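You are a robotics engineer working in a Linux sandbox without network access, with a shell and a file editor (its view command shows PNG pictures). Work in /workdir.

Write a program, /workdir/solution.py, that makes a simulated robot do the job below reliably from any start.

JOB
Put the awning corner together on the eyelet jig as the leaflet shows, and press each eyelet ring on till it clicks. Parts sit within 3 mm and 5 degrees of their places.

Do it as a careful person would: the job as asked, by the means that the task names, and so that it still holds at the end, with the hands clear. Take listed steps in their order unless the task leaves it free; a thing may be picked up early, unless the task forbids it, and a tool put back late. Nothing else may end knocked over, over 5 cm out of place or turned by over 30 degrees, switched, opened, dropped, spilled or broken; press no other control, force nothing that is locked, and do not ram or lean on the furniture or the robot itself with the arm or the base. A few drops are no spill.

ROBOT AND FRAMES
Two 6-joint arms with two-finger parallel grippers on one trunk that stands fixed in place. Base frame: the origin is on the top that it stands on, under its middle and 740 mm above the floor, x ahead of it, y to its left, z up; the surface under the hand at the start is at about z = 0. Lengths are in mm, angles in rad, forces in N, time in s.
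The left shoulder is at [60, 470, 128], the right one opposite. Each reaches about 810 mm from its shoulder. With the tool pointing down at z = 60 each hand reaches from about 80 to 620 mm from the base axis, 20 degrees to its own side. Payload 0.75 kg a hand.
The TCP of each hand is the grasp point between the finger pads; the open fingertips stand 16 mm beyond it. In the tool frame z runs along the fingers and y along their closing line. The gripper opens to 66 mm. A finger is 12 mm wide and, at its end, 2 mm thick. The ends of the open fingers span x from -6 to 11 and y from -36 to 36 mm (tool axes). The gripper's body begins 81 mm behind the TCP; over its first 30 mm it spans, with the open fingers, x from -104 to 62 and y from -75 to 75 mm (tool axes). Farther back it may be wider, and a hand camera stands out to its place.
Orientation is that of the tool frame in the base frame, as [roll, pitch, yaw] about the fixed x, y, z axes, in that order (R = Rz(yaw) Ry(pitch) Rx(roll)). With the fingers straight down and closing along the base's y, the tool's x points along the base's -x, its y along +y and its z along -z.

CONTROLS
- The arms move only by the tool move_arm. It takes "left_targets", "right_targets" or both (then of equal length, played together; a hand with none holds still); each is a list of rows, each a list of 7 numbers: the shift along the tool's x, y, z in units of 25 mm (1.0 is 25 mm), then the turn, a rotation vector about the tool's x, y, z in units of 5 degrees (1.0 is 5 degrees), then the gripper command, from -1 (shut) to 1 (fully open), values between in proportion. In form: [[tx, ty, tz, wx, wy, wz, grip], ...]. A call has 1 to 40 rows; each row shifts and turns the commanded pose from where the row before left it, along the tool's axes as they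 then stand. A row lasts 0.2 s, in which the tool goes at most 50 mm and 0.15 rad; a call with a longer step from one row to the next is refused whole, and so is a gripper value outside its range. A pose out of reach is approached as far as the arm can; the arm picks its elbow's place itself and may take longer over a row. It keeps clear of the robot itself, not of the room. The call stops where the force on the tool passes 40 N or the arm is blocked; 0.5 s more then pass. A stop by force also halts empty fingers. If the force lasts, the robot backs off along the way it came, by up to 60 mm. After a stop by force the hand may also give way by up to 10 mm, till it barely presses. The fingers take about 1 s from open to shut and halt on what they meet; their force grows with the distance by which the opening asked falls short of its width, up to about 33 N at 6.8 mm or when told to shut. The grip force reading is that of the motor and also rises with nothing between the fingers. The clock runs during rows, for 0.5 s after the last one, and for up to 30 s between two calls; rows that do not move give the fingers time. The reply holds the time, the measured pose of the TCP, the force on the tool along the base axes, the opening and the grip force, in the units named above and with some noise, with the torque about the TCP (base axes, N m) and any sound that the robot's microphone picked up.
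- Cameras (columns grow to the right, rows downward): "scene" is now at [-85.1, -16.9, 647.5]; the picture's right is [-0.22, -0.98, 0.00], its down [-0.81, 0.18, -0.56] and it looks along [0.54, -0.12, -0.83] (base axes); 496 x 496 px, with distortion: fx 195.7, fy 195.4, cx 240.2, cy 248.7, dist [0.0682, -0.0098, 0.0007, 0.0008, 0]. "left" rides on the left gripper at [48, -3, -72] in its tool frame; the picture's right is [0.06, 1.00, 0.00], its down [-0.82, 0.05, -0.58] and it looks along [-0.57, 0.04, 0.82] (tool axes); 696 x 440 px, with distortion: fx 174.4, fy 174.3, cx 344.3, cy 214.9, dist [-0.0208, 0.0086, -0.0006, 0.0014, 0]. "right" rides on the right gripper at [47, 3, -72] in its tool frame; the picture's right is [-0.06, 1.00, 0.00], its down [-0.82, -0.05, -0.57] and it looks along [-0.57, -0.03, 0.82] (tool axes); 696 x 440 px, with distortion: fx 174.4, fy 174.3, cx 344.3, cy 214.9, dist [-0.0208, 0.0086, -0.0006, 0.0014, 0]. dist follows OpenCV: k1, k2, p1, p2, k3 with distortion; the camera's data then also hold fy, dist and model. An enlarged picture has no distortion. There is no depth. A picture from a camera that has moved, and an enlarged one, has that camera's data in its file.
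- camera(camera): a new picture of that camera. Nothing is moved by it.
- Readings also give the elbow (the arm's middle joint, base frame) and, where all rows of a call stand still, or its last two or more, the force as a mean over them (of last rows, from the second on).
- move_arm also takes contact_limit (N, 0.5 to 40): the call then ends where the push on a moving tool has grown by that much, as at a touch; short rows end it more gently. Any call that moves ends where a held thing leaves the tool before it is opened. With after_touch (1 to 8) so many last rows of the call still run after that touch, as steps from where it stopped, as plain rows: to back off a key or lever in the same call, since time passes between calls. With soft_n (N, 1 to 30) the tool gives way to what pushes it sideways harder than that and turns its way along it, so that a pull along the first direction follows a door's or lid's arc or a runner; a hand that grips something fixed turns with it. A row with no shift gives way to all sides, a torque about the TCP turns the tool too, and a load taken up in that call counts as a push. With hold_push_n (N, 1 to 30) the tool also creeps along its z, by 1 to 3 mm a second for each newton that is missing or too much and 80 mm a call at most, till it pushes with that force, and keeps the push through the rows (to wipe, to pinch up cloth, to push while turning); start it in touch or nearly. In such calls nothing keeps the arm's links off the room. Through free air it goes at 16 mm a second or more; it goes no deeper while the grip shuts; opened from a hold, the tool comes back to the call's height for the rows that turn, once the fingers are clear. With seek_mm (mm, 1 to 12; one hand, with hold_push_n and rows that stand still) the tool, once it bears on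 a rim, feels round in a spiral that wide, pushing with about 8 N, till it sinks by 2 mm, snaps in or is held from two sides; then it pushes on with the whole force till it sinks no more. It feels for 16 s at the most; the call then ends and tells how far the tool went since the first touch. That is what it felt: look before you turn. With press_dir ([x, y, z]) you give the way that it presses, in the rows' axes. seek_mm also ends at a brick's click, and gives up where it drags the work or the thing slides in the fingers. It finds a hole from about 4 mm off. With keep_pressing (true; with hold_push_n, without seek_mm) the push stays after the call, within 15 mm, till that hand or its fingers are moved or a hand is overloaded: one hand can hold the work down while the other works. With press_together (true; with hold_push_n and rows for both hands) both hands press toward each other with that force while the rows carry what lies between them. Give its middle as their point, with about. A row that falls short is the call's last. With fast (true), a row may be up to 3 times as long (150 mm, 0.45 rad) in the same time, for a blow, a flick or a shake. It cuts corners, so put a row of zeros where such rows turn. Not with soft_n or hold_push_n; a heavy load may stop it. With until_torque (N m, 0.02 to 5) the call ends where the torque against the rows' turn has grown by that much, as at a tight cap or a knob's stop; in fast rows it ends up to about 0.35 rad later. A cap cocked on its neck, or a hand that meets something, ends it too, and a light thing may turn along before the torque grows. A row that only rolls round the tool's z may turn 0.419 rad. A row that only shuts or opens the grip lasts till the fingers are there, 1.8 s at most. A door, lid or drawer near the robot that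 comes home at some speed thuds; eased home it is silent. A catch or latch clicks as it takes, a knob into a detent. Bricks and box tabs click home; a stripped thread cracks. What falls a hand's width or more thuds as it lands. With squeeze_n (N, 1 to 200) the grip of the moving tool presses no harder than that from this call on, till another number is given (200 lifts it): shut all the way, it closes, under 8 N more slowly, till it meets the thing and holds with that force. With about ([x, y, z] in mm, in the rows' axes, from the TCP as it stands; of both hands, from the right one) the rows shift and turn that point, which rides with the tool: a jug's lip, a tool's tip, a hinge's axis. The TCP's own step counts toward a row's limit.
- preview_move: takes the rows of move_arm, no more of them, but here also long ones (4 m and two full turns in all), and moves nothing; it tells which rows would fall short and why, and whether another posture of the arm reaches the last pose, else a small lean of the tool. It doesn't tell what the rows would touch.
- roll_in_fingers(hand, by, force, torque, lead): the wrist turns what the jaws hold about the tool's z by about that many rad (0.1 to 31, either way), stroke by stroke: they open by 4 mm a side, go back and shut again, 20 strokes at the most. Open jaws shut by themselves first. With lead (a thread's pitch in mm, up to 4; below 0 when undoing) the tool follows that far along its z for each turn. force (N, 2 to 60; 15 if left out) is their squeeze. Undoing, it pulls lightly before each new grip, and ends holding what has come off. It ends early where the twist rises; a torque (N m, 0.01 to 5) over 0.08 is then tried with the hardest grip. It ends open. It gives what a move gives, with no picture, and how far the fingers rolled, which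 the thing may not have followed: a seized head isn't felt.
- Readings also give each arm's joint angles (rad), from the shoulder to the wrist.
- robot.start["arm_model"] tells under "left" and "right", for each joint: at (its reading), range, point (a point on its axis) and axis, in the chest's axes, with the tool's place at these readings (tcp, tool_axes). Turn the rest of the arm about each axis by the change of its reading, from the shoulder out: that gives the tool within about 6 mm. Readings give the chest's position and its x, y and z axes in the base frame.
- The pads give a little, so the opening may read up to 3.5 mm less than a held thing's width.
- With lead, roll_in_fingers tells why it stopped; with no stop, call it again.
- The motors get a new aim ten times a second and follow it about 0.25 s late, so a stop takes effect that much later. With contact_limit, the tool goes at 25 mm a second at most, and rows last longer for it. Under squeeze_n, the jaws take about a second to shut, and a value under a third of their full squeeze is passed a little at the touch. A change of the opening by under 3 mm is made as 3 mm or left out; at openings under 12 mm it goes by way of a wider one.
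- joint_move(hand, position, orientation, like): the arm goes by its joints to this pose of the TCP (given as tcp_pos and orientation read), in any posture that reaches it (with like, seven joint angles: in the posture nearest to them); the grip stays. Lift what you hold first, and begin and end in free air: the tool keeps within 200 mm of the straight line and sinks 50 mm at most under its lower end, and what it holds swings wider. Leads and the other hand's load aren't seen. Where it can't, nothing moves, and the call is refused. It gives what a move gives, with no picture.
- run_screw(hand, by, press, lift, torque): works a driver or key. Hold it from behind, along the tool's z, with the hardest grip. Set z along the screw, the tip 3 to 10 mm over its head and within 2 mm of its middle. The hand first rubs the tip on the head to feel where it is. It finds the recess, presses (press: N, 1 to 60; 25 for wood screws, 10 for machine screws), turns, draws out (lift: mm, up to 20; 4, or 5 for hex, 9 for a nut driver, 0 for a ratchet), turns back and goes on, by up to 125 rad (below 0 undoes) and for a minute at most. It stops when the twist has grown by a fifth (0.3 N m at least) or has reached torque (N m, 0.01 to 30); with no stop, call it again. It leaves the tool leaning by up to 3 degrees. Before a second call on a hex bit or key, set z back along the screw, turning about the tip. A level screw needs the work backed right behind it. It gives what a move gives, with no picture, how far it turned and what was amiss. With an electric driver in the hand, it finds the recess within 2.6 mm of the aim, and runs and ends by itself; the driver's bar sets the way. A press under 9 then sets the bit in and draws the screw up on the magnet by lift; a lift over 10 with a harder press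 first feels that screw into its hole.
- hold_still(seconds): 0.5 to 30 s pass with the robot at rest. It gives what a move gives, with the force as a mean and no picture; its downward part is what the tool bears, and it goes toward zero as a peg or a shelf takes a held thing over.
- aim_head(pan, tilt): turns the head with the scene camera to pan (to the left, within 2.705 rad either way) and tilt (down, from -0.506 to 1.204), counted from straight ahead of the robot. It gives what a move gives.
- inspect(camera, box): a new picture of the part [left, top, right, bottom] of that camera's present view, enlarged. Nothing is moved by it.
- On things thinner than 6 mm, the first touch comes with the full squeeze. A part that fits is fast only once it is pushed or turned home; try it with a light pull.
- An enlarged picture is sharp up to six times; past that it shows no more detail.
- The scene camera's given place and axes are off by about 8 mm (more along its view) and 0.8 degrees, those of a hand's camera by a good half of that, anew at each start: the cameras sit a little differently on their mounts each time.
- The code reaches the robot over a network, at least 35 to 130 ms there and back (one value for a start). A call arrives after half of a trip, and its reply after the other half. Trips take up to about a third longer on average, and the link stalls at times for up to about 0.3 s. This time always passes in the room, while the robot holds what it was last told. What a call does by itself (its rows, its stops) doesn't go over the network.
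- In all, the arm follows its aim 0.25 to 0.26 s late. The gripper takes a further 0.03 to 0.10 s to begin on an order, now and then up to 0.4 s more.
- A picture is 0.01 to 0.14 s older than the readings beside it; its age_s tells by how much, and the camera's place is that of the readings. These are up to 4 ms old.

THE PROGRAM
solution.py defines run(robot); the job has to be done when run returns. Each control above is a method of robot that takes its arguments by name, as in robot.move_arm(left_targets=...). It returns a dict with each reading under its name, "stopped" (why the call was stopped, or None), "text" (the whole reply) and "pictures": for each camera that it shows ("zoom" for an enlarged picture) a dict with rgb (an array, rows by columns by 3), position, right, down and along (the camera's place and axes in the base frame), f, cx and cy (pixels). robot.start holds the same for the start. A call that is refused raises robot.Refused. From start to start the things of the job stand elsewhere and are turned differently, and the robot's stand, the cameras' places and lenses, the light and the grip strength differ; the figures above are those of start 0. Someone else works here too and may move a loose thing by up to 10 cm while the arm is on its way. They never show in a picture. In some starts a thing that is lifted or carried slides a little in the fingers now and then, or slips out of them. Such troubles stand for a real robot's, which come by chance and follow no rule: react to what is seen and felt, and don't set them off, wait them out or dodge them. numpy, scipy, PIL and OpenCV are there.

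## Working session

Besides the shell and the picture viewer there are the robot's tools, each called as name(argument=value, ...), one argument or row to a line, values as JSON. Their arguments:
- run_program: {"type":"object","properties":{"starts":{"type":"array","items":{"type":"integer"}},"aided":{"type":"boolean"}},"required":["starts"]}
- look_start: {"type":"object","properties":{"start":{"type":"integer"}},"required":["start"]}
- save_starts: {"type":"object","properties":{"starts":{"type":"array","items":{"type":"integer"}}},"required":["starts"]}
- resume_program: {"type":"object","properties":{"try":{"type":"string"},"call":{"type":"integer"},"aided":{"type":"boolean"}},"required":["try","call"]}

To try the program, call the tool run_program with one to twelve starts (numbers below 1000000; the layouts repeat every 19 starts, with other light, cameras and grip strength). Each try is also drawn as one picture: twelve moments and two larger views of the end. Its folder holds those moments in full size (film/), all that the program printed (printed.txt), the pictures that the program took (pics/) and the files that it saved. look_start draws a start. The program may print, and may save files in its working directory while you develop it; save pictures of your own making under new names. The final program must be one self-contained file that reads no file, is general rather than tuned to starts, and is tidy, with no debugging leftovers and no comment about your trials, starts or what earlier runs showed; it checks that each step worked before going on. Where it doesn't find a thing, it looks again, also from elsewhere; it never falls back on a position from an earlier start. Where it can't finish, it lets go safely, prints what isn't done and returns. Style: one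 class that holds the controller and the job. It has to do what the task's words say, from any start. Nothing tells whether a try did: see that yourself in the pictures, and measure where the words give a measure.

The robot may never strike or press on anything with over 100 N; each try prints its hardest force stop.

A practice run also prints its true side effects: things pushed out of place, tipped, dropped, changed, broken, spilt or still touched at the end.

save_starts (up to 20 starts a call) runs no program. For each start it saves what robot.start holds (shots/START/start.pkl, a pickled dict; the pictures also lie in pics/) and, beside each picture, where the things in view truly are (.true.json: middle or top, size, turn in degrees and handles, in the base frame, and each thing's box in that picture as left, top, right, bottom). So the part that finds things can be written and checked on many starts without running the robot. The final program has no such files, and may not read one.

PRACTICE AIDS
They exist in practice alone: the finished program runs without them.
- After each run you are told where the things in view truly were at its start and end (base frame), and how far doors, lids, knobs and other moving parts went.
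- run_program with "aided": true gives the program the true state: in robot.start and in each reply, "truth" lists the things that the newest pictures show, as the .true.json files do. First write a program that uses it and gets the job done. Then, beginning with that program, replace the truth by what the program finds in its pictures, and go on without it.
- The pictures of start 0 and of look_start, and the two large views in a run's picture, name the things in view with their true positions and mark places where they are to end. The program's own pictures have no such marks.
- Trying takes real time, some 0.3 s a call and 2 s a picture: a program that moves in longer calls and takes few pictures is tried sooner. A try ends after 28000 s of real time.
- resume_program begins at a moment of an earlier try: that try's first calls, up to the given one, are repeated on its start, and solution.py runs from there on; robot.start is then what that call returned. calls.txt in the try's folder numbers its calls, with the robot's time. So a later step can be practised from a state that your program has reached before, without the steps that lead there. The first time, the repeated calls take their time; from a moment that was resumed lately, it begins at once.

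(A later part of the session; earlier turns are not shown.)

```bash
cd /workdir; sed -n 400,800p dev/core.py
```

```text
            batch = np.array(rows[first:first + 40], float).tolist()
            reply = self.call('move_arm', **{arm.name + '_targets': batch}, **options)
            if reply['stopped'] or 'out of reach' in reply['text']:
                arm.command, arm.adrift = self.joints(arm), True
                return False
        return True

    def hang(self, arm, joints):
        """By how much the command has to lie off the joints for their load, and for their friction."""
        reach, forearm = np.abs(self.forward(arm, joints)[1][2, 1:3])
        sag = np.array([0, 2 - .0525 * reach + .014 * forearm, -2 - .03 * forearm, 0, 0, 0]) / 1000
        return sag + arm.bias, PLAY + .55 * np.abs(sag)

    def follow(self, arm, path, rest=0):
        """Leads the joints along a path, commanding each beyond its friction."""
        last = self.joints(arm)
        sag, play = self.hang(arm, last)
        lead = np.clip((arm.command - last - sag) / play, -1, 1)
        commands = []
        for joints in path:
            sag, play = self.hang(arm, joints)
            lead = np.clip(lead + (joints - last) / .0012, -1, 1)
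            commands.append(joints + sag + lead * play)
            last = joints
        arm.parked = False
        if not self.send(arm, commands, rest):
            raise RuntimeError(f'the {arm.name} arm was stopped')
        return lead

    def glide(self, arm, path, rest=1):
        """Follows a path through free air and learns from where it ends."""
        lead = self.follow(arm, path, rest)
        miss = np.clip(path[-1] - self.joints(arm), -.01, .01)
        arm.bias = np.clip(arm.bias + .3 * miss * (np.abs(lead) > .8), -.02, .02)

    def path(self, arm, goals, pace):
        """Joint angles along straight lines through true poses, a row's length apart."""
        path, start = [], self.joints(arm)
        for goal in goals:
            end = self.joints_for(arm, goal)
            if end is None:
                raise RuntimeError('a pose is out of reach')
            origin = self.true_pose(arm, start)[:3, 3]
            count = int(max(norm(goal[:3, 3] - origin) / pace, np.abs(end - start).max() / .13)) + 1
            for share in np.arange(1, count) / count:
                blend = start + share * (end - start)
                between = self.forward(arm, blend)[0]
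                between[:3, 3] += origin + share * (goal[:3, 3] - origin) - self.true_pose(arm, blend)[:3, 3]
                joints = self.inverse(arm, between, blend)
                path.append(blend if joints is None else joints)
            path.append(end)
            start = end
        return path

    def move(self, arm, *goals, pace=30, rest=1):
        self.glide(arm, self.path(arm, goals, pace), rest)

    def settle(self, arm, goal, across=.8, height=1.5):
        """Brings the fingertips onto a pose closely; the wrist takes out the last sideways miss."""
        for _ in range(7):
            joints = self.joints(arm)
            hand = self.true_pose(arm, joints)
            miss = np.r_[goal[:3, 3] - hand[:3, 3], turn_of(goal @ inv(hand))]
            if abs(miss[2]) > height or norm(miss[:2]) > 2.2 or norm(miss[3:5]) > .025:
                self.move(arm, goal, pace=12, rest=2)
            elif norm(miss[:2]) > across or abs(miss[5]) > .007:
                jacobian = self.forward(arm, joints + arm.error[:6])[1]
                joints[3:] += .8 * np.linalg.solve(jacobian[[0, 1, 5], 3:], miss[[0, 1, 5]])
                self.glide(arm, [joints], rest=2)
            else:
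                break

    def descend(self, arm, goal, pace, beyond=0.):
        """Goes down to a pose where it may touch something; tells how far above it the hand stays."""
        self.follow(arm, self.path(arm, [raised(goal, -beyond)], pace), rest=2)
        return self.true_pose(arm)[2, 3] - goal[2, 3]

    def rise(self, arm, height, pace=12):
        self.move(arm, self.within_reach(arm, raised(self.true_pose(arm), height)), pace=pace, rest=2)

    def travel(self, arm, goal, clear, pace=35):
        """Goes up, across at a clear height and down."""
        if arm.adrift:
            self.follow(arm, self.path(arm, [self.roomy(arm, raised(self.true_pose(arm), 30))], 20))
            self.anchor(arm)
        here = self.true_pose(arm)
        height = max(clear, min(here[2, 3], goal[2, 3]))
        ends = [self.within_reach(arm, raised(end, max(0, height - end[2, 3]))) for end in (here, goal)]
        way = [hand for hand in self.route(arm, *ends) if self.joints_for(arm, hand) is not None] + [goal]
        way = [hand for before, hand in zip([here] + way, way) if not np.allclose(before, hand)]
        self.move(arm, *(way or [goal]), pace=pace, rest=2)

    def park(self, arm):
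        if not arm.parked:
            self.travel(arm, pose([250, arm.points[0, 1], 240], DOWN), 110, pace=45)
            arm.parked = True

    def take_turn(self, arm):
        for other in self.arms:
            if other is not arm:
                self.park(other)

    def set_fingers(self, arm, gap, **options):
        arm.grip = 2 * gap / FULL_GAP - 1
        self.send(arm, [], rest=1, **options)
        self.send(arm, [], rest=2)

    # ---------------------------------------------------------------- pictures

    @staticmethod
    def view_of(picture):
        axes = Rotation.from_matrix(np.c_[picture['right'], picture['down'], picture['along']])
        rgb = picture['rgb']
        return Record(rgb=rgb, image=cv2.GaussianBlur(rgb.astype(np.float32), (0, 0), .8),
                      f=picture['f'], centre=np.array([picture['cx'], picture['cy']]),
                      pose=pose(picture['position'], axes.as_matrix()),
                      free=np.ones(rgb.shape[:2], np.uint8))

    def enlarge(self, camera, lens, points):
        """An undistorted picture that holds these points of the camera's frame."""
        size = np.array(lens.rgb.shape[1::-1])
        pixels = np.clip(project(lens, points), 0, size)
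        low, high = pixels.min(0), pixels.max(0)
        span = size * np.clip(((high - low) / size).max(), 1 / 6, .9)
        corner = np.clip((low + high - span) / 2, 0, size - span)
        box = np.round(np.r_[corner, corner + span]).astype(int).tolist()
        return self.view_of(self.call('inspect', camera=camera, box=box)['pictures']['zoom'])

    def look(self, arm, points):
        """A hand camera's picture of points of the base frame, with the fingers masked out."""
        camera = arm.mount @ arm.camera
        view = self.enlarge(arm.name, arm.lens, apply(inv(self.true_pose(arm) @ camera), points))
        view.arm, view.joints = arm, self.joints(arm)
        refined = self.inverse(arm, view.pose @ inv(arm.camera), view.joints)
        view.joints = view.joints if refined is None else refined
        view.pose = self.true_pose(arm, view.joints) @ camera
        half = self.gap(arm) / 2
        finger = np.array([[6, half - 1, 1], [-6, half - 1, 1], [-19, half - 1, -80], [-19, 400, -80],
                           [21, 400, -42], [21, half + 22, -42], [6, half + 3, 1]])
        for side in (1, -1):
            self.mask(view, apply(inv(camera), finger * [1, side, 1]))
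        return view

    @staticmethod
    def tinted(view, sheet):
        """The picture redrawn dark wherever it has the colour of the sheet that lies about there."""
        leg = np.array([[along, across, SHEET] for along in range(24, 90, 8) for across in (-14, 0, 14)])
        pixels = project(view, apply(inv(view.pose) @ sheet, np.vstack([leg, leg @ turn([0, 0, np.pi / 2])])))
        colours = cv2.GaussianBlur(np.log(np.float32(view.rgb) + 8), (0, 0), .5)
        miss = colours - np.median(sample(colours, pixels[None])[0], 0)
        grey = miss.mean(-1, keepdims=True)
        away = np.sqrt(((miss - grey) ** 2).sum(-1, keepdims=True) + .03 * grey ** 2)
        image = cv2.GaussianBlur(np.repeat(100 + 140 * np.tanh(away / .5), 3, -1), (0, 0), .6)
        return Record(**{**vars(view), 'image': image})

    @staticmethod
    def mask(view, points):
        cv2.fillPoly(view.free, [np.round(project(view, points)).astype(np.int32)], 0)

    # ---------------------------------------------------------------- edge models

    @staticmethod
    def finger_edges(gap):
        rows = []
        for side in (1, -1):
            y, flip = side * gap / 2, np.array(BRIGHTER) * side
            rows += [segment([3.5, y, 0], [-3.5, y, 0], flip, 8),
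                     segment([-5.23, y, -1.9], [-10.13, y, -31.8], flip, 14),
                     segment([13.7, y + side * 7.94, -31.8], [5.62, y + side * 2.26, -2.5], flip, 14)]
        return np.vstack(rows)

    @staticmethod
    def barrel_edges(eye):
        length = TUBE_TOP - ANVIL_TOP
        if eye[2] > 0:
            flange = unhidden(circle((0, 0), RIM, FLANGE, ANY, 60), eye, np.zeros(2), TUBE + .5, FLANGE, length)
            return np.vstack([flange, circle((0, 0), BORE, length, BRIGHTER)])
        end = circle((0, 0), TUBE, length, ANY, 60)
        end = end[~facing(end, eye) & (norm(sight_line(end, eye, 0)[:, :2], axis=1) > RIM + 2)]
        return np.vstack([circle((0, 0), RIM, 0, ANY, 60), circle((0, 0), BORE, 0, BRIGHTER), end])

    @staticmethod
    def ring_outline(eye):
        outer = circle((0, 0), RIM, 6.2, REDDER, 60)
        outer[facing(outer, eye), 2] = 0
        return outer

    def ring_edges(self, eye):
        inner = circle((0, 0), 13.3, 1.3, np.negative(REDDER))
        inner[facing(inner, eye), 2] = RING_HEIGHT
        return np.vstack([self.ring_outline(eye), inner])

    @staticmethod
    def sheet_edges(kind, eye):
        """The edges of a sheet in a tinted picture, less those whose wall shows."""
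        holes = np.vstack([circle(post, HOLE, SHEET, BRIGHTER, 32) for post in POSTS])
        holes[:, 3:6] *= -1
        edges = np.vstack([outline(corner_shape(HALF_WIDTH[kind]), SHEET, BRIGHTER, margin=15), holes])
        walls = wall_shown(edges, eye)
        edges[walls > 0, 2] = SHEET / 2
        return edges[walls < .25]

    def post_edges(self, centre, eye, with_barrel):
        if not with_barrel:
            foot = circle(centre, 10.1, ANVIL_TOP, ANY, 24)
            base = unhidden(circle(centre, 22.5, ANVIL_TOP, (0, 0, -1)), eye, centre, 10, ANVIL_TOP, PIN_TOP)
            return np.vstack([circle(centre, 8, PIN_TOP, ANY, 24), foot[facing(foot, eye)], base])
        if self.placed['canvas']:
            around = circle(centre, TUBE, TUBE_TOP - 2, DARKER, 24)
            around = around[wall_shown(around, eye) < .05]
        else:
            around = unhidden(circle(centre, RIM, SEAT['canvas'], (0, 0, -1)), eye, centre, TUBE + .5,
                              SEAT['canvas'], TUBE_TOP)
        return np.vstack([circle(centre, BORE, TUBE_TOP, BRIGHTER), around])

    def jig_edges(self, eye):
        board = outline(rectangle(*BOARD), BOARD_TOP, BLUER, margin=4, spacing=6)
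        flat = np.vstack([board[~facing(board, eye)],
                          outline(rectangle(*LABEL), BOARD_TOP, (0, 0, -1), margin=1, spacing=4)])
        for post in POSTS:
            flat = unhidden(flat, eye, post, 23.5, BOARD_TOP, ANVIL_TOP + FLANGE)
            flat = unhidden(flat, eye, post, TUBE + 1, ANVIL_TOP, TUBE_TOP)
        if self.placed['canvas']:
            flat = flat[corner_distance(sight_line(flat, eye, SEAT['leather']), 28) > 4]
        return np.vstack([flat] + [self.post_edges(post, eye, index in self.placed['barrel'])
                                   for index, post in enumerate(POSTS)])

    def edges_of(self, kind, lie=0):
        """The edges of a part as a function of the place from which it is seen."""
        if kind in HALF_WIDTH:
            return lambda eye: self.sheet_edges(kind, eye)
        upright = self.barrel_edges if kind == 'barrel' else self.ring_edges
        lying = pivot_of(kind, lie) @ twist([0, 0, 0, 0, -np.radians(lie), 0]) @ pose([0, 0, -PIVOT[kind]])

        def model(eye):
            eye = apply(inv(lying), eye)
            edges = upright(eye)
            return np.c_[apply(lying, edges[:, :3]), np.sign(eye[2]) * edges[:, 3:6] @ lying[:3, :3].T, edges[:, 6:]]

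        return model

    # ---------------------------------------------------------------- fitting

    @staticmethod
    def visible(view, model, thing):
        """The model's edges in sight, their pixels and normals, and their pixels per mm."""
        seen_from = inv(view.pose) @ thing
        edges = model(inv(seen_from)[:3, 3])
        points = apply(seen_from, edges[:, :3])
        pixels = project(view, points)
        size = np.array(view.free.shape[::-1])
        column, row = np.clip(pixels, 0, size - 1).astype(int).T
        keep = (points[:, 2] > 15) & ((pixels > 3) & (pixels < size - 4)).all(1) & (view.free[row, column] > 0)
        along = project(view, points + .1 * edges[:, 3:6] @ seen_from[:3, :3].T) - pixels
        normals = along[:, ::-1] * [-1, 1] / (norm(along, axis=1)[:, None] + 1e-12)
        return edges[keep], pixels[keep], normals[keep], view.f / points[keep, 2]

    @staticmethod
    def contrast(difference, changes):
        plain = ~changes.any(-1)
        return np.where(plain, norm(difference, axis=-1) * .5, (difference * changes).sum(-1))

    def search(self, view, model, guess, span, step, rises=(0,), yaws=(0,)):
        """The pose on a grid around the guess at which the model's edges have the most contrast."""
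        image = np.log(cv2.GaussianBlur(view.image, (0, 0), 1) + 20)
        grid = np.arange(-(span // step), span // step + 1) * step
        shifts = np.stack(np.meshgrid(grid, grid, rises), -1).reshape(-1, 3)
        best, found = -np.inf, guess
        for yaw in yaws:
            turned = guess @ level((0, 0, 0), yaw)
            edges, _, normals, scale = self.visible(view, model, turned)
            if len(edges) < 15:
                continue
            pixels = project(view, apply(inv(view.pose) @ turned, edges[:, :3] + shifts[:, None]))
            reach = normals * np.maximum(.7 * step * scale, 1.5)[:, None]
            change = sample(image, pixels + reach) - sample(image, pixels - reach)
            score = np.clip(self.contrast(change, edges[:, 6:]), -.25, .25)
            score = (score * sample(view.free, pixels)).mean(1)
            if score.max() > best:
                best, found = score.max(), turned @ pose(shifts[score.argmax()])
        return found

    def nearest_edges(self, view, edges, pixels, normals, reach):
        """Along each normal, the offset and the strength of the best edge within reach."""
        steps = np.arange(-np.ceil(reach) - 1, np.ceil(reach) + 1.1, .5)
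        across = pixels[:, None] + normals[:, None] * steps[:, None]
        along = (normals[:, ::-1] * [1, -1])[:, None]
        profile = sum(sample(view.image, across + along * side) for side in (-1.5, 0, 1.5)) / 3
        change = (profile[:, 2:] - profile[:, :-2]) / (profile.mean(1, keepdims=True) + 20)
        strength = self.contrast(change, edges[:, None, 6:])
        middle, steps = strength[:, 1:-1], steps[2:-2]
        peaks = np.where((middle >= strength[:, :-2]) & (middle > strength[:, 2:]), middle, 0)
        best = (peaks * np.exp(-.8 * (steps / reach) ** 2)).argmax(1)
        before, peak, after = (strength[np.arange(len(best)), best + i] for i in range(3))
        fraction = np.clip(.5 * (before - after) / np.minimum(before - 2 * peak + after, -1e-9), -1, 1)
        return steps[best] + .5 * fraction, peaks[np.arange(len(best)), best]

    def fit(self, view, model, guess, spread, reaches=(2.5, 1.6, 1, .7, .7)):
        """Lays the model's edges onto the picture's; spread is how far the guess may be off."""
        spread, change = np.array(spread, float), np.zeros(6)
        result = Record(pose=guess, share=0., count=0, covariance=np.diag(spread ** 2))
        for reach in reaches:
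            edges, pixels, normals, scale = self.visible(view, model, guess @ twist(change))
            if len(edges) < 15:
                return result
            reach = max(2.5 * reach / .7, reach * np.median(scale))
            offsets, strength = self.nearest_edges(view, edges, pixels, normals, reach)
            found = pixels + normals * offsets[:, None]
            seen_from = inv(view.pose) @ guess

            def misses(six):
                return ((project(view, apply(seen_from @ twist(six), edges[:, :3])) - found) * normals).sum(1)

            for _ in range(3):
                miss = misses(change)
                slope = np.array([misses(change + nudge) - miss for nudge in np.eye(6) * 1e-4]).T / 1e-4
                weight = (strength > .015) / (1 + (miss / (.22 * reach)) ** 2) / (.35 * reach) ** 2
                normal = slope.T @ (slope * weight[:, None]) + np.diag(spread ** -2)
                change = change - np.linalg.solve(normal, slope.T @ (weight * miss) + change / spread ** 2)
        agree = (strength > .015) & (np.abs(misses(change)) < .35 * reach)
        return Record(pose=guess @ twist(change), share=agree.mean(), count=agree.sum(), covariance=inv(normal))

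    # ---------------------------------------------------------------- calibration

    def calibrate_camera(self, arm):
        """Finds how the hand's camera sits, from the outline of the fingers."""
        hand = self.true_pose(arm)
        view = self.look(arm, apply(hand, [[12, y, z] for y in (-48, 48) for z in (12, -30)]))
        view.free[:] = 1
        hand, edges = self.true_pose(arm, view.joints), self.finger_edges(self.gap(arm))
        guess = self.search(view, lambda eye: edges, hand, 14, 1.4, rises=np.arange(-14, 15, 2))
        fit = self.fit(view, lambda eye: edges, guess, [5, 5, 5, .006, .006, .006])
        if fit.share > .7:
            arm.mount = inv(fit.pose) @ hand @ arm.mount
        return fit.share > .7

    def learn(self, view, fit):
        """Refines both arms' errors and the jig's pose with a sighting of it; returns that sighting."""
        arm = view.arm
        in_hand = inv(self.true_pose(arm, view.joints)) @ fit.pose
        noise = fit.covariance + np.diag([.7, .7, .7, .004, .004, .004]) ** 2
        own = slice(0, 12) if arm is self.arms[0] else slice(12, 24)

        def misses(state):
            seen = self.true_pose(arm, view.joints, state[own]) @ in_hand
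            return twist_of(inv(seen) @ level([*state[24:26], 0], state[26]))

        state = prior = np.r_[self.arms[0].error, self.arms[1].error, self.jig[:2, 3], yaw_of(self.jig)]
        for _ in range(3):
            miss = misses(state)
            slope = np.array([misses(state + nudge) - miss for nudge in np.eye(27) * 1e-5]).T / 1e-5
            surprise, weight = miss + slope @ (prior - state), inv(slope @ self.doubt @ slope.T + noise)
            gain = self.doubt @ slope.T @ weight
            state = prior - gain @ surprise
        if surprise @ weight @ surprise > 60:
            return None
        self.doubt = self.doubt - gain @ slope @ self.doubt
        self.arms[0].error, self.arms[1].error = state[:12], state[12:24]
        self.jig = level([*state[24:26], 0], state[26])
        return self.true_pose(arm, view.joints) @ in_hand

    def sight_jig(self, arm, span=6):
        """The jig's pose as this hand now sees it, or None."""
        corners = rectangle(*(BOARD + np.array([-1, 1, -1, 1]) * (span + 4)))
        view = self.look(arm, apply(self.jig, np.c_[corners, [20] * 4]))
        step = max(2, span / 14)
        guess = self.search(view, self.jig_edges, self.jig, span, step, rises=np.linspace(-.4, .4, 5) * span,
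                            yaws=np.linspace(-1, 1, 5) * span / 600)
        spread = np.r_[[span / 2] * 3, [.015 + span / 900] * 3]
        fit = self.fit(view, self.jig_edges, guess, spread, (2 * step, 1.5 * step, step, 1.6, 1, .7, .7))
        return self.learn(view, fit) if fit.share > .55 and fit.count > 60 else None

    def calibrate_arm(self, arm):
        """Looks at the fingers and at the jig from several sides."""
        self.take_turn(arm)
        good, seen_fingers = 0, False
        for shift, height, yaw in ((0, 170, 0), (-20, 110, -50), (20, 110, 35), (0, 140, -20), (30, 180, 15)):
            middle = apply(self.jig, MIDDLE) + [10 + shift, 40 * arm.side, height]
            goal = level(middle, np.radians(yaw) * arm.side) @ pose(axes=DOWN)
            self.travel(arm, self.roomy(arm, goal), 110)
            seen_fingers = seen_fingers or self.calibrate_camera(arm)
            if seen_fingers and self.sight_jig(arm, (64, 30, 14)[good]) is not None:
                good += 1
            if good == 3:
                arm.calibrated = True
                return
        raise RuntimeError(f'the {arm.name} hand could not find its bearings')

    # ---------------------------------------------------------------- survey

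    @staticmethod
    def colour_map(views):
        """For each colour, where on the table it shows, seen from above."""
        grid = np.stack(np.meshgrid(MAP_X, MAP_Y, [10], indexing='ij'), -1)[:, :, 0]
        ratios, known = np.zeros(grid.shape, np.float32), np.zeros(grid.shape[:2], bool)
        for view in views:
            points = apply(inv(view.pose), grid)
            pixels = project(view, points)
            size = np.array(view.free.shape[::-1])
            seen = (points[..., 2] > 20) & ((pixels > 0) & (pixels < size - 1)).all(-1)
            seen &= sample(view.free, pixels) > 0
```

```bash
cd /workdir; sed -n 800,1150p dev/core.py
```

```text
            seen &= sample(view.free, pixels) > 0
            colours = np.log(sample(view.image, pixels) + 8)
            middle = colours[seen & (np.abs(grid[..., 0] - 230) < 230) & (np.abs(grid[..., 1]) < 420)]
            blueness = middle[:, 2] - middle[:, 0]
            table = np.median(middle[blueness >= np.median(blueness)], 0)
            ratios[seen], known = colours[seen] - table, known | seen
        distances = []
        for colour in COLOURS.values():
            miss = ratios - np.float32(colour)
            grey = miss.mean(-1, keepdims=True)
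            distances.append(((miss - grey) ** 2).sum(-1) + .2 * grey[..., 0] ** 2)
        nearest = np.argmin(distances, 0)
        return {name: np.float32(known & (nearest == index)) for index, name in enumerate(COLOURS)}

    @staticmethod
    def match_shape(layer, distance, radius):
        """The score and pose of the best match of a shape, given by its signed distance."""
        small = cv2.resize(layer, None, fx=.5, fy=.5, interpolation=cv2.INTER_AREA)
        steps = np.arange(-(radius // 4), radius // 4 + 1) * 2 * CELL
        grid = np.stack(np.meshgrid(steps, steps, [0], indexing='ij'), -1)[:, :, 0]
        best = (-np.inf, None)
        for yaw in np.radians(np.arange(-180, 180, 4)):
            away = distance(grid @ turn([0, 0, yaw]))
            kernel = np.float32(away < 0) - np.float32((away > 0) & (away < 16))
            score = cv2.filter2D(small, -1, kernel / (away < 0).sum(), borderType=cv2.BORDER_CONSTANT)
            row, column = np.unravel_index(score.argmax(), score.shape)
            if score.max() > best[0]:
                best = (score.max(), level([MAP_X[2 * row] + 1, MAP_Y[2 * column] + 1, 0], yaw))
        return best

    @staticmethod
    def band(layer, inner, outer):
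        """The mean of a layer over a ring around each place."""
        steps = np.arange(-(outer // CELL), outer // CELL + 1) * CELL
        radius = np.hypot(*np.meshgrid(steps, steps))
        kernel = np.float32((radius >= inner) & (radius <= outer))
        return cv2.filter2D(layer, -1, kernel / kernel.sum(), borderType=cv2.BORDER_CONSTANT)

    def find_leaflet(self, layers):
        white = cv2.morphologyEx(np.uint8(layers['white']), cv2.MORPH_OPEN, np.ones((2, 2)))
        white[MAP_X < 250] = 0
        count, labels, stats, _ = cv2.connectedComponentsWithStats(white)
        central = np.abs(MAP_Y[stats[:, 0] + stats[:, 2] // 2]) < 380
        areas = np.r_[0, (stats[:, 4] * central)[1:]]
        if areas.max() < 800:
            return None
        rows, columns = np.nonzero(labels == areas.argmax())
        foot = np.percentile(MAP_X[rows], 2)
        ends = MAP_Y[columns[MAP_X[rows] < foot + 40]]
        return Record(foot=foot, low=ends.min(), high=ends.max())

    def read_table(self, views):
        """Finds the jig, the leaflet and the loose parts in pictures of the table."""
        layers = self.colour_map(views)
        grid = np.stack(np.meshgrid(MAP_X, MAP_Y, [0], indexing='ij'), -1)[:, :, 0]
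        eye = views[0].pose[:3, 3]

        def lowered(thing, height):
            place = eye + (thing[:3, 3] - eye) * (eye[2] - height) / (eye[2] - 10)
            return level([*place[:2], 0], yaw_of(thing))

        def wood(points):
            posts = norm(points[:, :, None] - POSTS, axis=-1).min(-1)
            return np.maximum(box_distance(points, *BOARD), 23 - posts)

        self.leaflet = self.leaflet or self.find_leaflet(layers)
        free = norm(grid, axis=-1) > 62
        if self.leaflet:
            free &= box_distance(grid, self.leaflet.foot, 900, self.leaflet.low - 15, self.leaflet.high + 15) > 3
        if self.jig is None:
            score, jig = self.match_shape((layers['wood'] + layers['leather']) * free, wood, 232)
            if score < .6:
                return []
            self.jig = lowered(jig, BOARD_TOP)
        things = []
        for kind, half in HALF_WIDTH.items():
            score, sheet = self.match_shape(layers[kind] * free, lambda points: corner_distance(points, half), 160)
            if score > .45:
                height = SEAT[kind] + 6 if self.over_jig(apply(sheet, MIDDLE)) else BATTEN
                things.append(part(kind, raised(lowered(sheet, height + SHEET), height)))
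        on_jig = box_distance(apply(inv(self.jig), grid), *(BOARD + np.array([-4, 6, -4, 4]))) < 0
        free &= ~on_jig
        dark, white = layers['dark'] + .6 * layers['shade'], layers['white'] * free
        around = self.band(np.maximum(layers['table'] + layers['shade'], on_jig), 29, 38)
        scores = {'ring': self.band(dark, 14, 21) - self.band(layers['dark'], 0, 8) - self.band(dark, 28, 36)
                  - (self.band(layers['dark'], 14, 21) < .15),
                  'barrel': .75 * self.band(white, 12, 21) + .5 * self.band((1 - layers['table']) * free, 0, 16)
                  - (self.band(white, 0, 22) < .12) - 2 * (1 - around)}
        for kind, score in scores.items():
            score = score * free * (around > .6)
            while score.max() > .42:
                row, column = np.unravel_index(score.argmax(), score.shape)
                things.append(part(kind, lowered(pose(grid[row, column]), 5)))
                score[norm(grid - grid[row, column], axis=-1) < 38] = 0
        return [thing for thing in things if self.missing(thing.kind)
                and sum(norm(thing.pose[:2, 3] - place) < 20 for place in self.not_found) < 2]

    def survey(self):
        """Parks the hands and maps the table from the head."""
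        for arm in self.arms:
            self.park(arm)
        if self.scene is None:
            self.call('aim_head', pan=0., tilt=1.15)
            self.scene = self.view_of(self.call('camera', camera='scene')['pictures']['scene'])
        views = []
        for side in (1, -1):
            corners = [[x, side * y, 0] for x, y in ((-70, -40), (-70, 400), (150, 620), (600, 620), (600, -40))]
            views.append(self.enlarge('scene', self.scene, apply(inv(self.scene.pose), corners)))
            if self.jig_from_head is not None:
                views[-1].pose = pose(apply(self.jig, MIDDLE) - self.jig_from_head) @ views[-1].pose
        known = self.jig is not None
        self.loose = self.read_table(views)
        if self.jig is not None and not known:
            self.jig_from_head = apply(self.jig, MIDDLE)

    def add_loose(self, thing):
        """Notes a part, unless it is known already."""
        same = (other.kind == thing.kind and (thing.kind in HALF_WIDTH or norm(other.pose[:2, 3] - thing.pose[:2, 3]) < 30)
                for other in self.loose)
        if not any(same):
            self.loose.append(thing)

    def survey_closely(self):
        """Maps the table with each hand's camera, for what the head does not see."""
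        for arm in self.arms:
            self.take_turn(arm)
            self.travel(arm, level([290, 130 * arm.side, 290], 0) @ leaning(-.15), 110)
            corners = [[x, y * arm.side, 0] for x in (20, 560) for y in (-250, 600)]
            for thing in self.read_table([self.look(arm, np.array(corners, float))]):
                self.add_loose(thing)

    def look_around(self, kind, spot):
        """Looks closely for a barrel or ring around a place."""
        arm = min(self.arms, key=lambda arm: norm(spot[:2] - arm.points[0, :2]))
        self.take_turn(arm)
        arm.grip = 1.
        self.travel(arm, self.roomy(arm, pose([min(spot[0] + 25, self.jig[0, 3] + PITCH), spot[1], 135], DOWN)), 110)
        thing = part(kind, level([*spot[:2], 0]))
        if self.sight_part(arm, thing, 75, anywhere=True) and not self.note_seated(thing):
            self.add_loose(thing)

    def hunt(self, kind):
        """Looks for a part that the head does not see: where it was lost, all over, and around the jig."""
        def found():
            return len(self.known(kind)) >= self.missing(kind)

        if kind not in HALF_WIDTH and self.lost is not None:
            self.look_around(kind, self.lost)
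        if not found():
            self.survey_closely()
        centre = apply(self.jig, MIDDLE) if self.lost is None else self.lost
        spots = apply(self.jig, MIDDLE + [[x, y, 0] for x, y in product((-165, -55, 55, 165), repeat=2)])
        for spot in sorted(spots, key=lambda spot: norm(spot - centre))[:9]:
            if kind not in HALF_WIDTH and not found():
                self.look_around(kind, spot)

    # ---------------------------------------------------------------- planning

    def missing(self, kind):
        return NEEDED[kind] - len(self.placed[kind])

    def known(self, kind):
        return [thing for thing in self.loose if thing.kind == kind]

    def seat(self, kind, index=0):
        return self.jig @ pose(POSTS[index] + [0, 0, SEAT[kind]])

    def over_jig(self, point):
        return box_distance(apply(inv(self.jig), point), *BOARD) < 10

    def room_at(self, points, without=None):
        """How far points are from the jig and from the loose parts, where these are in the way."""
        local = apply(inv(self.jig), points)
        room = norm(local[..., None, :2] - POSTS[:, :2], axis=-1).min(-1) - RIM
        room = np.where(local[..., 2] < BOARD_TOP, box_distance(local, *BOARD), room)
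        for batten in self.battens.values():
            room = np.minimum(room, corner_distance(apply(inv(batten), points), BATTEN_HALF_WIDTH))
        for thing in self.loose:
            if thing is not without:
                local = apply(inv(thing.pose), points)
                room = np.minimum(room, corner_distance(local, HALF_WIDTH[thing.kind])
                                  if thing.kind in HALF_WIDTH else norm(local[..., :2], axis=-1) - RIM)
        return room

    def awkwardness(self, arm, hand, thing=None):
        """The cost of a hand's pose: a twisted or stretched arm, want of room, and failures there."""
        if not (self.reaches(arm, hand) and self.reaches(arm, raised(hand, 35))):
            return np.inf
        _, roll, stretch = self.posture(arm, hand)
        cost = roll ** 2 + (max(0, stretch - 530) / 25) ** 2 + self.crowding(arm, hand)
        cost += 8 * sum(other is arm and norm(failed[:3, 3] - hand[:3, 3]) < 25
                        and norm(failed[:3, :3] - hand[:3, :3]) < .6 for other, failed in self.failed)
        if thing is None:
            return cost + self.crowding(arm, raised(hand, 30) @ pose([-32, 0, 0]))
        half = OPENING[thing.kind] / 2 + 5
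        tips = apply(hand, [[x, side * half, 0] for x in (-7, 9) for side in (1, -1)])
        return cost + max(0, 20 - self.room_at(tips, thing).min()) ** 2 / 12

    def round_grasp(self, arm, kind, place, lean, thing=None):
        """The cost of the best grasp of a barrel or ring, and the hand's pose in its frame."""
        outward = self.posture(arm, place @ pose(axes=DOWN))[0] - yaw_of(place)
        grasps = [level((0, 0, TIP_HEIGHT[kind] + 3), yaw) @ leaning(lean) @ pose([0, 0, 3 - 5 * np.tan(lean)])
                  for yaw in outward + np.radians(np.arange(0, 360, 12))]
        costs = [self.awkwardness(arm, place @ grasp, thing) for grasp in grasps]
        return min(costs) + 10 * lean, grasps[np.argmin(costs)]

    def plan_fallen(self, thing):
        """The hand that takes a fallen part by its rim, and its pose in the part's frame."""
        pivot, options = pivot_of(thing.kind, thing.lie), []
        for arm, yaw, lean in product(self.arms, range(0, 360, 15 if thing.lie == 180 else 180), (0, .3, -.3)):
            grasp = pivot @ level((0, 0, 0), np.radians(yaw)) @ leaning(lean) @ pose([0, 0, 4])
            options.append((self.awkwardness(arm, thing.pose @ grasp, thing) + 10 * abs(lean), arm, grasp))
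        return self.cheapest(options, thing)

    def turning_place(self, arm, grasp):
        """A free place where the hand can set a part down, and then lean far to both sides of it."""
        places = [level((x, y, 0), yaw) for x in range(90, 420, 30) for y in range(-450, 451, 30)
                  for yaw in np.radians(range(0, 360, 30))]
        swept = [[x, y, 0] for x in range(-120, 171, 29) for y in (-45, 0, 45)]
        points = np.array([apply(place, swept) for place in places])
        room = np.minimum(self.room_at(points), norm(points[..., :2] - arm.points[0, :2], axis=-1) - 130).min(1)
        away = np.array([norm(place[:2, 3] - [250, 250 * arm.side]) for place in places])
        for index in np.argsort(away - 20 * np.minimum(room, 35)):
            hands = [places[index] @ hand for hand in (grasp, leaning(.85), leaning(-.85))]
            if all(self.reaches(arm, raised(hand, 70)) and self.crowding(arm, hand) < 3
                   and self.joints_for(arm, raised(hand, 70)) is not None for hand in hands):
                return places[index]
        raise RuntimeError('there is no room to turn a part over')

    def free_spot(self, arms, kind, yaw=0.):
        """A free place for a part on the table, which these hands reach."""
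        spots = np.array([[x, y, 0] for x in range(90, 420, 12) for y in range(-300, 301, 12)], float)
        points = spots + apply(level((0, 0, 0), yaw), POSTS if kind in HALF_WIDTH else POSTS[:1])[:, None]
        room = np.minimum(self.room_at(points), norm(points[..., :2] - POLE, axis=-1) - 95).min(0)
        far = np.max([norm(spots[:, :2] - arm.points[0, :2], axis=1) for arm in arms], 0)
        return level(spots[np.argmin(np.maximum(far, 450) - 6 * np.minimum(room, 52))], yaw)

    def plan_round(self, kind):
        """Which hand takes which barrel or ring how, and to which post; a post of None means a handover."""
        things = self.known(kind)[:self.missing(kind)]
        posts = [index for index in range(3) if index not in self.placed[kind]]
        ways = list(product(self.arms, LEANS))
        picks = [[self.round_grasp(arm, kind, thing.pose, lean, thing) for arm, lean in ways] for thing in things]
        puts = {index: [self.round_grasp(arm, kind, self.seat(kind, index), lean)[0] for arm, lean in ways]
                for index in posts}

        def route(thing, pick, index):
            length = norm(thing.pose[:2, 3] - self.seat(kind, index)[:2, 3]) / 100
            return min((Record(cost=cost + length + extra, arm=arm, thing=thing, grasp=grasp, lean=lean, index=post)
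                        for (arm, lean), (cost, grasp), put in zip(ways, pick, puts[index])
                        for extra, post in ((put, index), (45, None))), key=lambda step: step.cost)

        plans = [[route(*step) for step in zip(things, picks, order)] for order in permutations(posts, len(things))]
        plan = min(plans, key=lambda steps: sum(min(step.cost, 1000) for step in steps))
        step = min(plan, key=lambda step: step.cost + 3 * step.arm.parked - 500 * self.over_jig(step.thing.pose[:3, 3]))
        if step.cost == np.inf:
            raise RuntimeError(f'a {kind} is out of reach')
        return step

    def plan_sheet(self, thing):
        """The hand, and its pose in the sheet's frame, that serve both to take it and to lay it."""
        options = []
        for arm, leg, flip, lean in product(self.arms, (0, -np.pi / 2), (0, np.pi), np.radians(range(-24, 25, 8))):
            grasp = level((0, 0, 0), leg) @ level((SHEET_GRIP, 0, TIP_HEIGHT[thing.kind]), flip) @ leaning(lean)
            lay = self.seat(thing.kind) @ grasp
            cost = self.awkwardness(arm, thing.pose @ grasp, thing) + self.awkwardness(arm, lay)
            options.append((cost + 25 * abs(lean) + 3 * flip, arm, grasp))
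        return self.cheapest(options, thing)

    @staticmethod
    def cheapest(options, thing):
        cost, arm, grasp = min(options, key=lambda option: option[0])
        if cost == np.inf:
            raise RuntimeError(f'the {thing.kind} is out of reach')
        return arm, grasp

    # ---------------------------------------------------------------- taking parts

    def locate(self, view, kind, guess, span, rises, tilts, lie=0, model=None):
        """The best fit of a part near a guess, starting from each of some tilts about its middle."""
        sheet, model, step = kind in HALF_WIDTH, model or self.edges_of(kind, lie), np.clip(span / 16, 1, 3.5)
        middle, yaws, yaw_spread = np.eye(4), (0,), 1e-4
        if sheet:
            view, middle, yaw_spread = self.tinted(view, guess), pose([33, -33, 0]), .03
            yaws = np.linspace(-1, 1, 7) * span / 400 if span > 5 else yaws
        elif lie % 180:
            yaws, yaw_spread = np.radians(range(0, 360, 15)), .2
        best = None
        for tilt in tilts:
            start = guess @ middle @ twist([0, 0, 0, *tilt, 0]) @ inv(middle)
            start = self.search(view, model, start, span, step, rises, yaws)
            fit = self.fit(view, model, start, [3, 3, 4, .07, .07, yaw_spread],
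                           (2 * step if sheet else 1.5 * step, 1.5 * step, step, 1, .7, .7))
            fit.share *= fit.count >= 24 and (kind != 'ring' or self.is_black(view, fit.pose))
            best = fit if best is None or fit.share > best.share else best
            if best.share > .8:
                break
        return best

    @staticmethod
    def is_black(view, ring):
        """Whether a ring's face shows no leather or wood."""
        face = project(view, apply(inv(view.pose) @ ring, circle((0, 0), 17.5, RING_HEIGHT, ANY)[:, :3]))
        red, _, blue = sample(view.image, face[None])[0].T + 8
        return np.percentile(red / blue, 65) < 1.7

    def fit_post(self, view, index, with_barrel):
        """The fit of a post, in a frame at the top of its pin."""
        def model(eye):
            edges = self.post_edges(np.zeros(3), eye + [0, 0, PIN_TOP], with_barrel)
            edges[:, 2] -= PIN_TOP
            return edges

        guess = self.search(view, model, self.jig @ pose(POSTS[index] + [0, 0, PIN_TOP]), 5, .8)
        return self.fit(view, model, guess, [3, 3, .8, .003, .003, 1e-4], (1.2, 1, .7, .7))

    def is_bare(self, view, index):
        """Whether a post has no barrel on it; the two look much alike."""
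        return 2 * self.fit_post(view, index, True).share - self.fit_post(view, index, False).share < .6

    def sight_part(self, arm, thing, span, anywhere=False):
        """Finds a loose part near where it is expected, and notes its pose; tells whether it is there."""
        sheet = thing.kind in HALF_WIDTH
        extent = rectangle(-28, 138, -138, 28) if sheet else rectangle(-RIM, RIM, -RIM, RIM)
        extent = extent + np.sign(extent) * (span + 4)
        view = self.look(arm, apply(thing.pose, [[*corner, z] for corner in extent for z in (0, 15)]))
        for index in () if sheet else range(3):
            if index in self.placed[thing.kind] or thing.kind == 'barrel' and self.is_bare(view, index):
                cover = apply(self.seat(thing.kind, index), circle((0, 0), RIM + 5, 4, ANY)[:, :3])
                self.mask(view, apply(inv(view.pose), cover))
        rises = np.arange(0, 50, 8) if anywhere else np.linspace(-.4, .4, 5) * span
        angles = np.arange(8) * np.pi / 4
        tilts = [(0, 0)] + [*np.c_[np.cos(angles), np.sin(angles)] * (.15 if sheet else .3)] * (span > 10)
        fit = self.locate(view, thing.kind, thing.pose, span, rises, tilts)
        if thing.kind == 'ring' and fit.share < .8 and self.over_jig(thing.pose[:3, 3]):
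            rim = self.locate(view, thing.kind, thing.pose, span, rises, tilts, model=self.ring_outline)
            fit = rim if self.place_of(part('ring', rim.pose)) is not None else fit
        best, lie = fit.share + .08, 0
        for fallen in FALLEN.get(thing.kind, ()) if span > 5 and fit.share < .9 else ():
            other = self.locate(view, thing.kind, thing.pose, span, rises, tilts[:1], fallen)
            if other.share > max(best, .68):
                fit, best, lie = other, other.share, fallen
        seen = fit.share > (.5 if span < 6 else .6)
        if seen:
            thing.pose = fit.pose if tilt_of(fit.pose) > .04 else level(fit.pose[:3, 3], yaw_of(fit.pose))
            thing.lie = lie
        return seen

    def place_of(self, thing):
        """The index of the place in which a part sits, or None."""
        points = POSTS if thing.kind in HALF_WIDTH else POSTS[:1]
```

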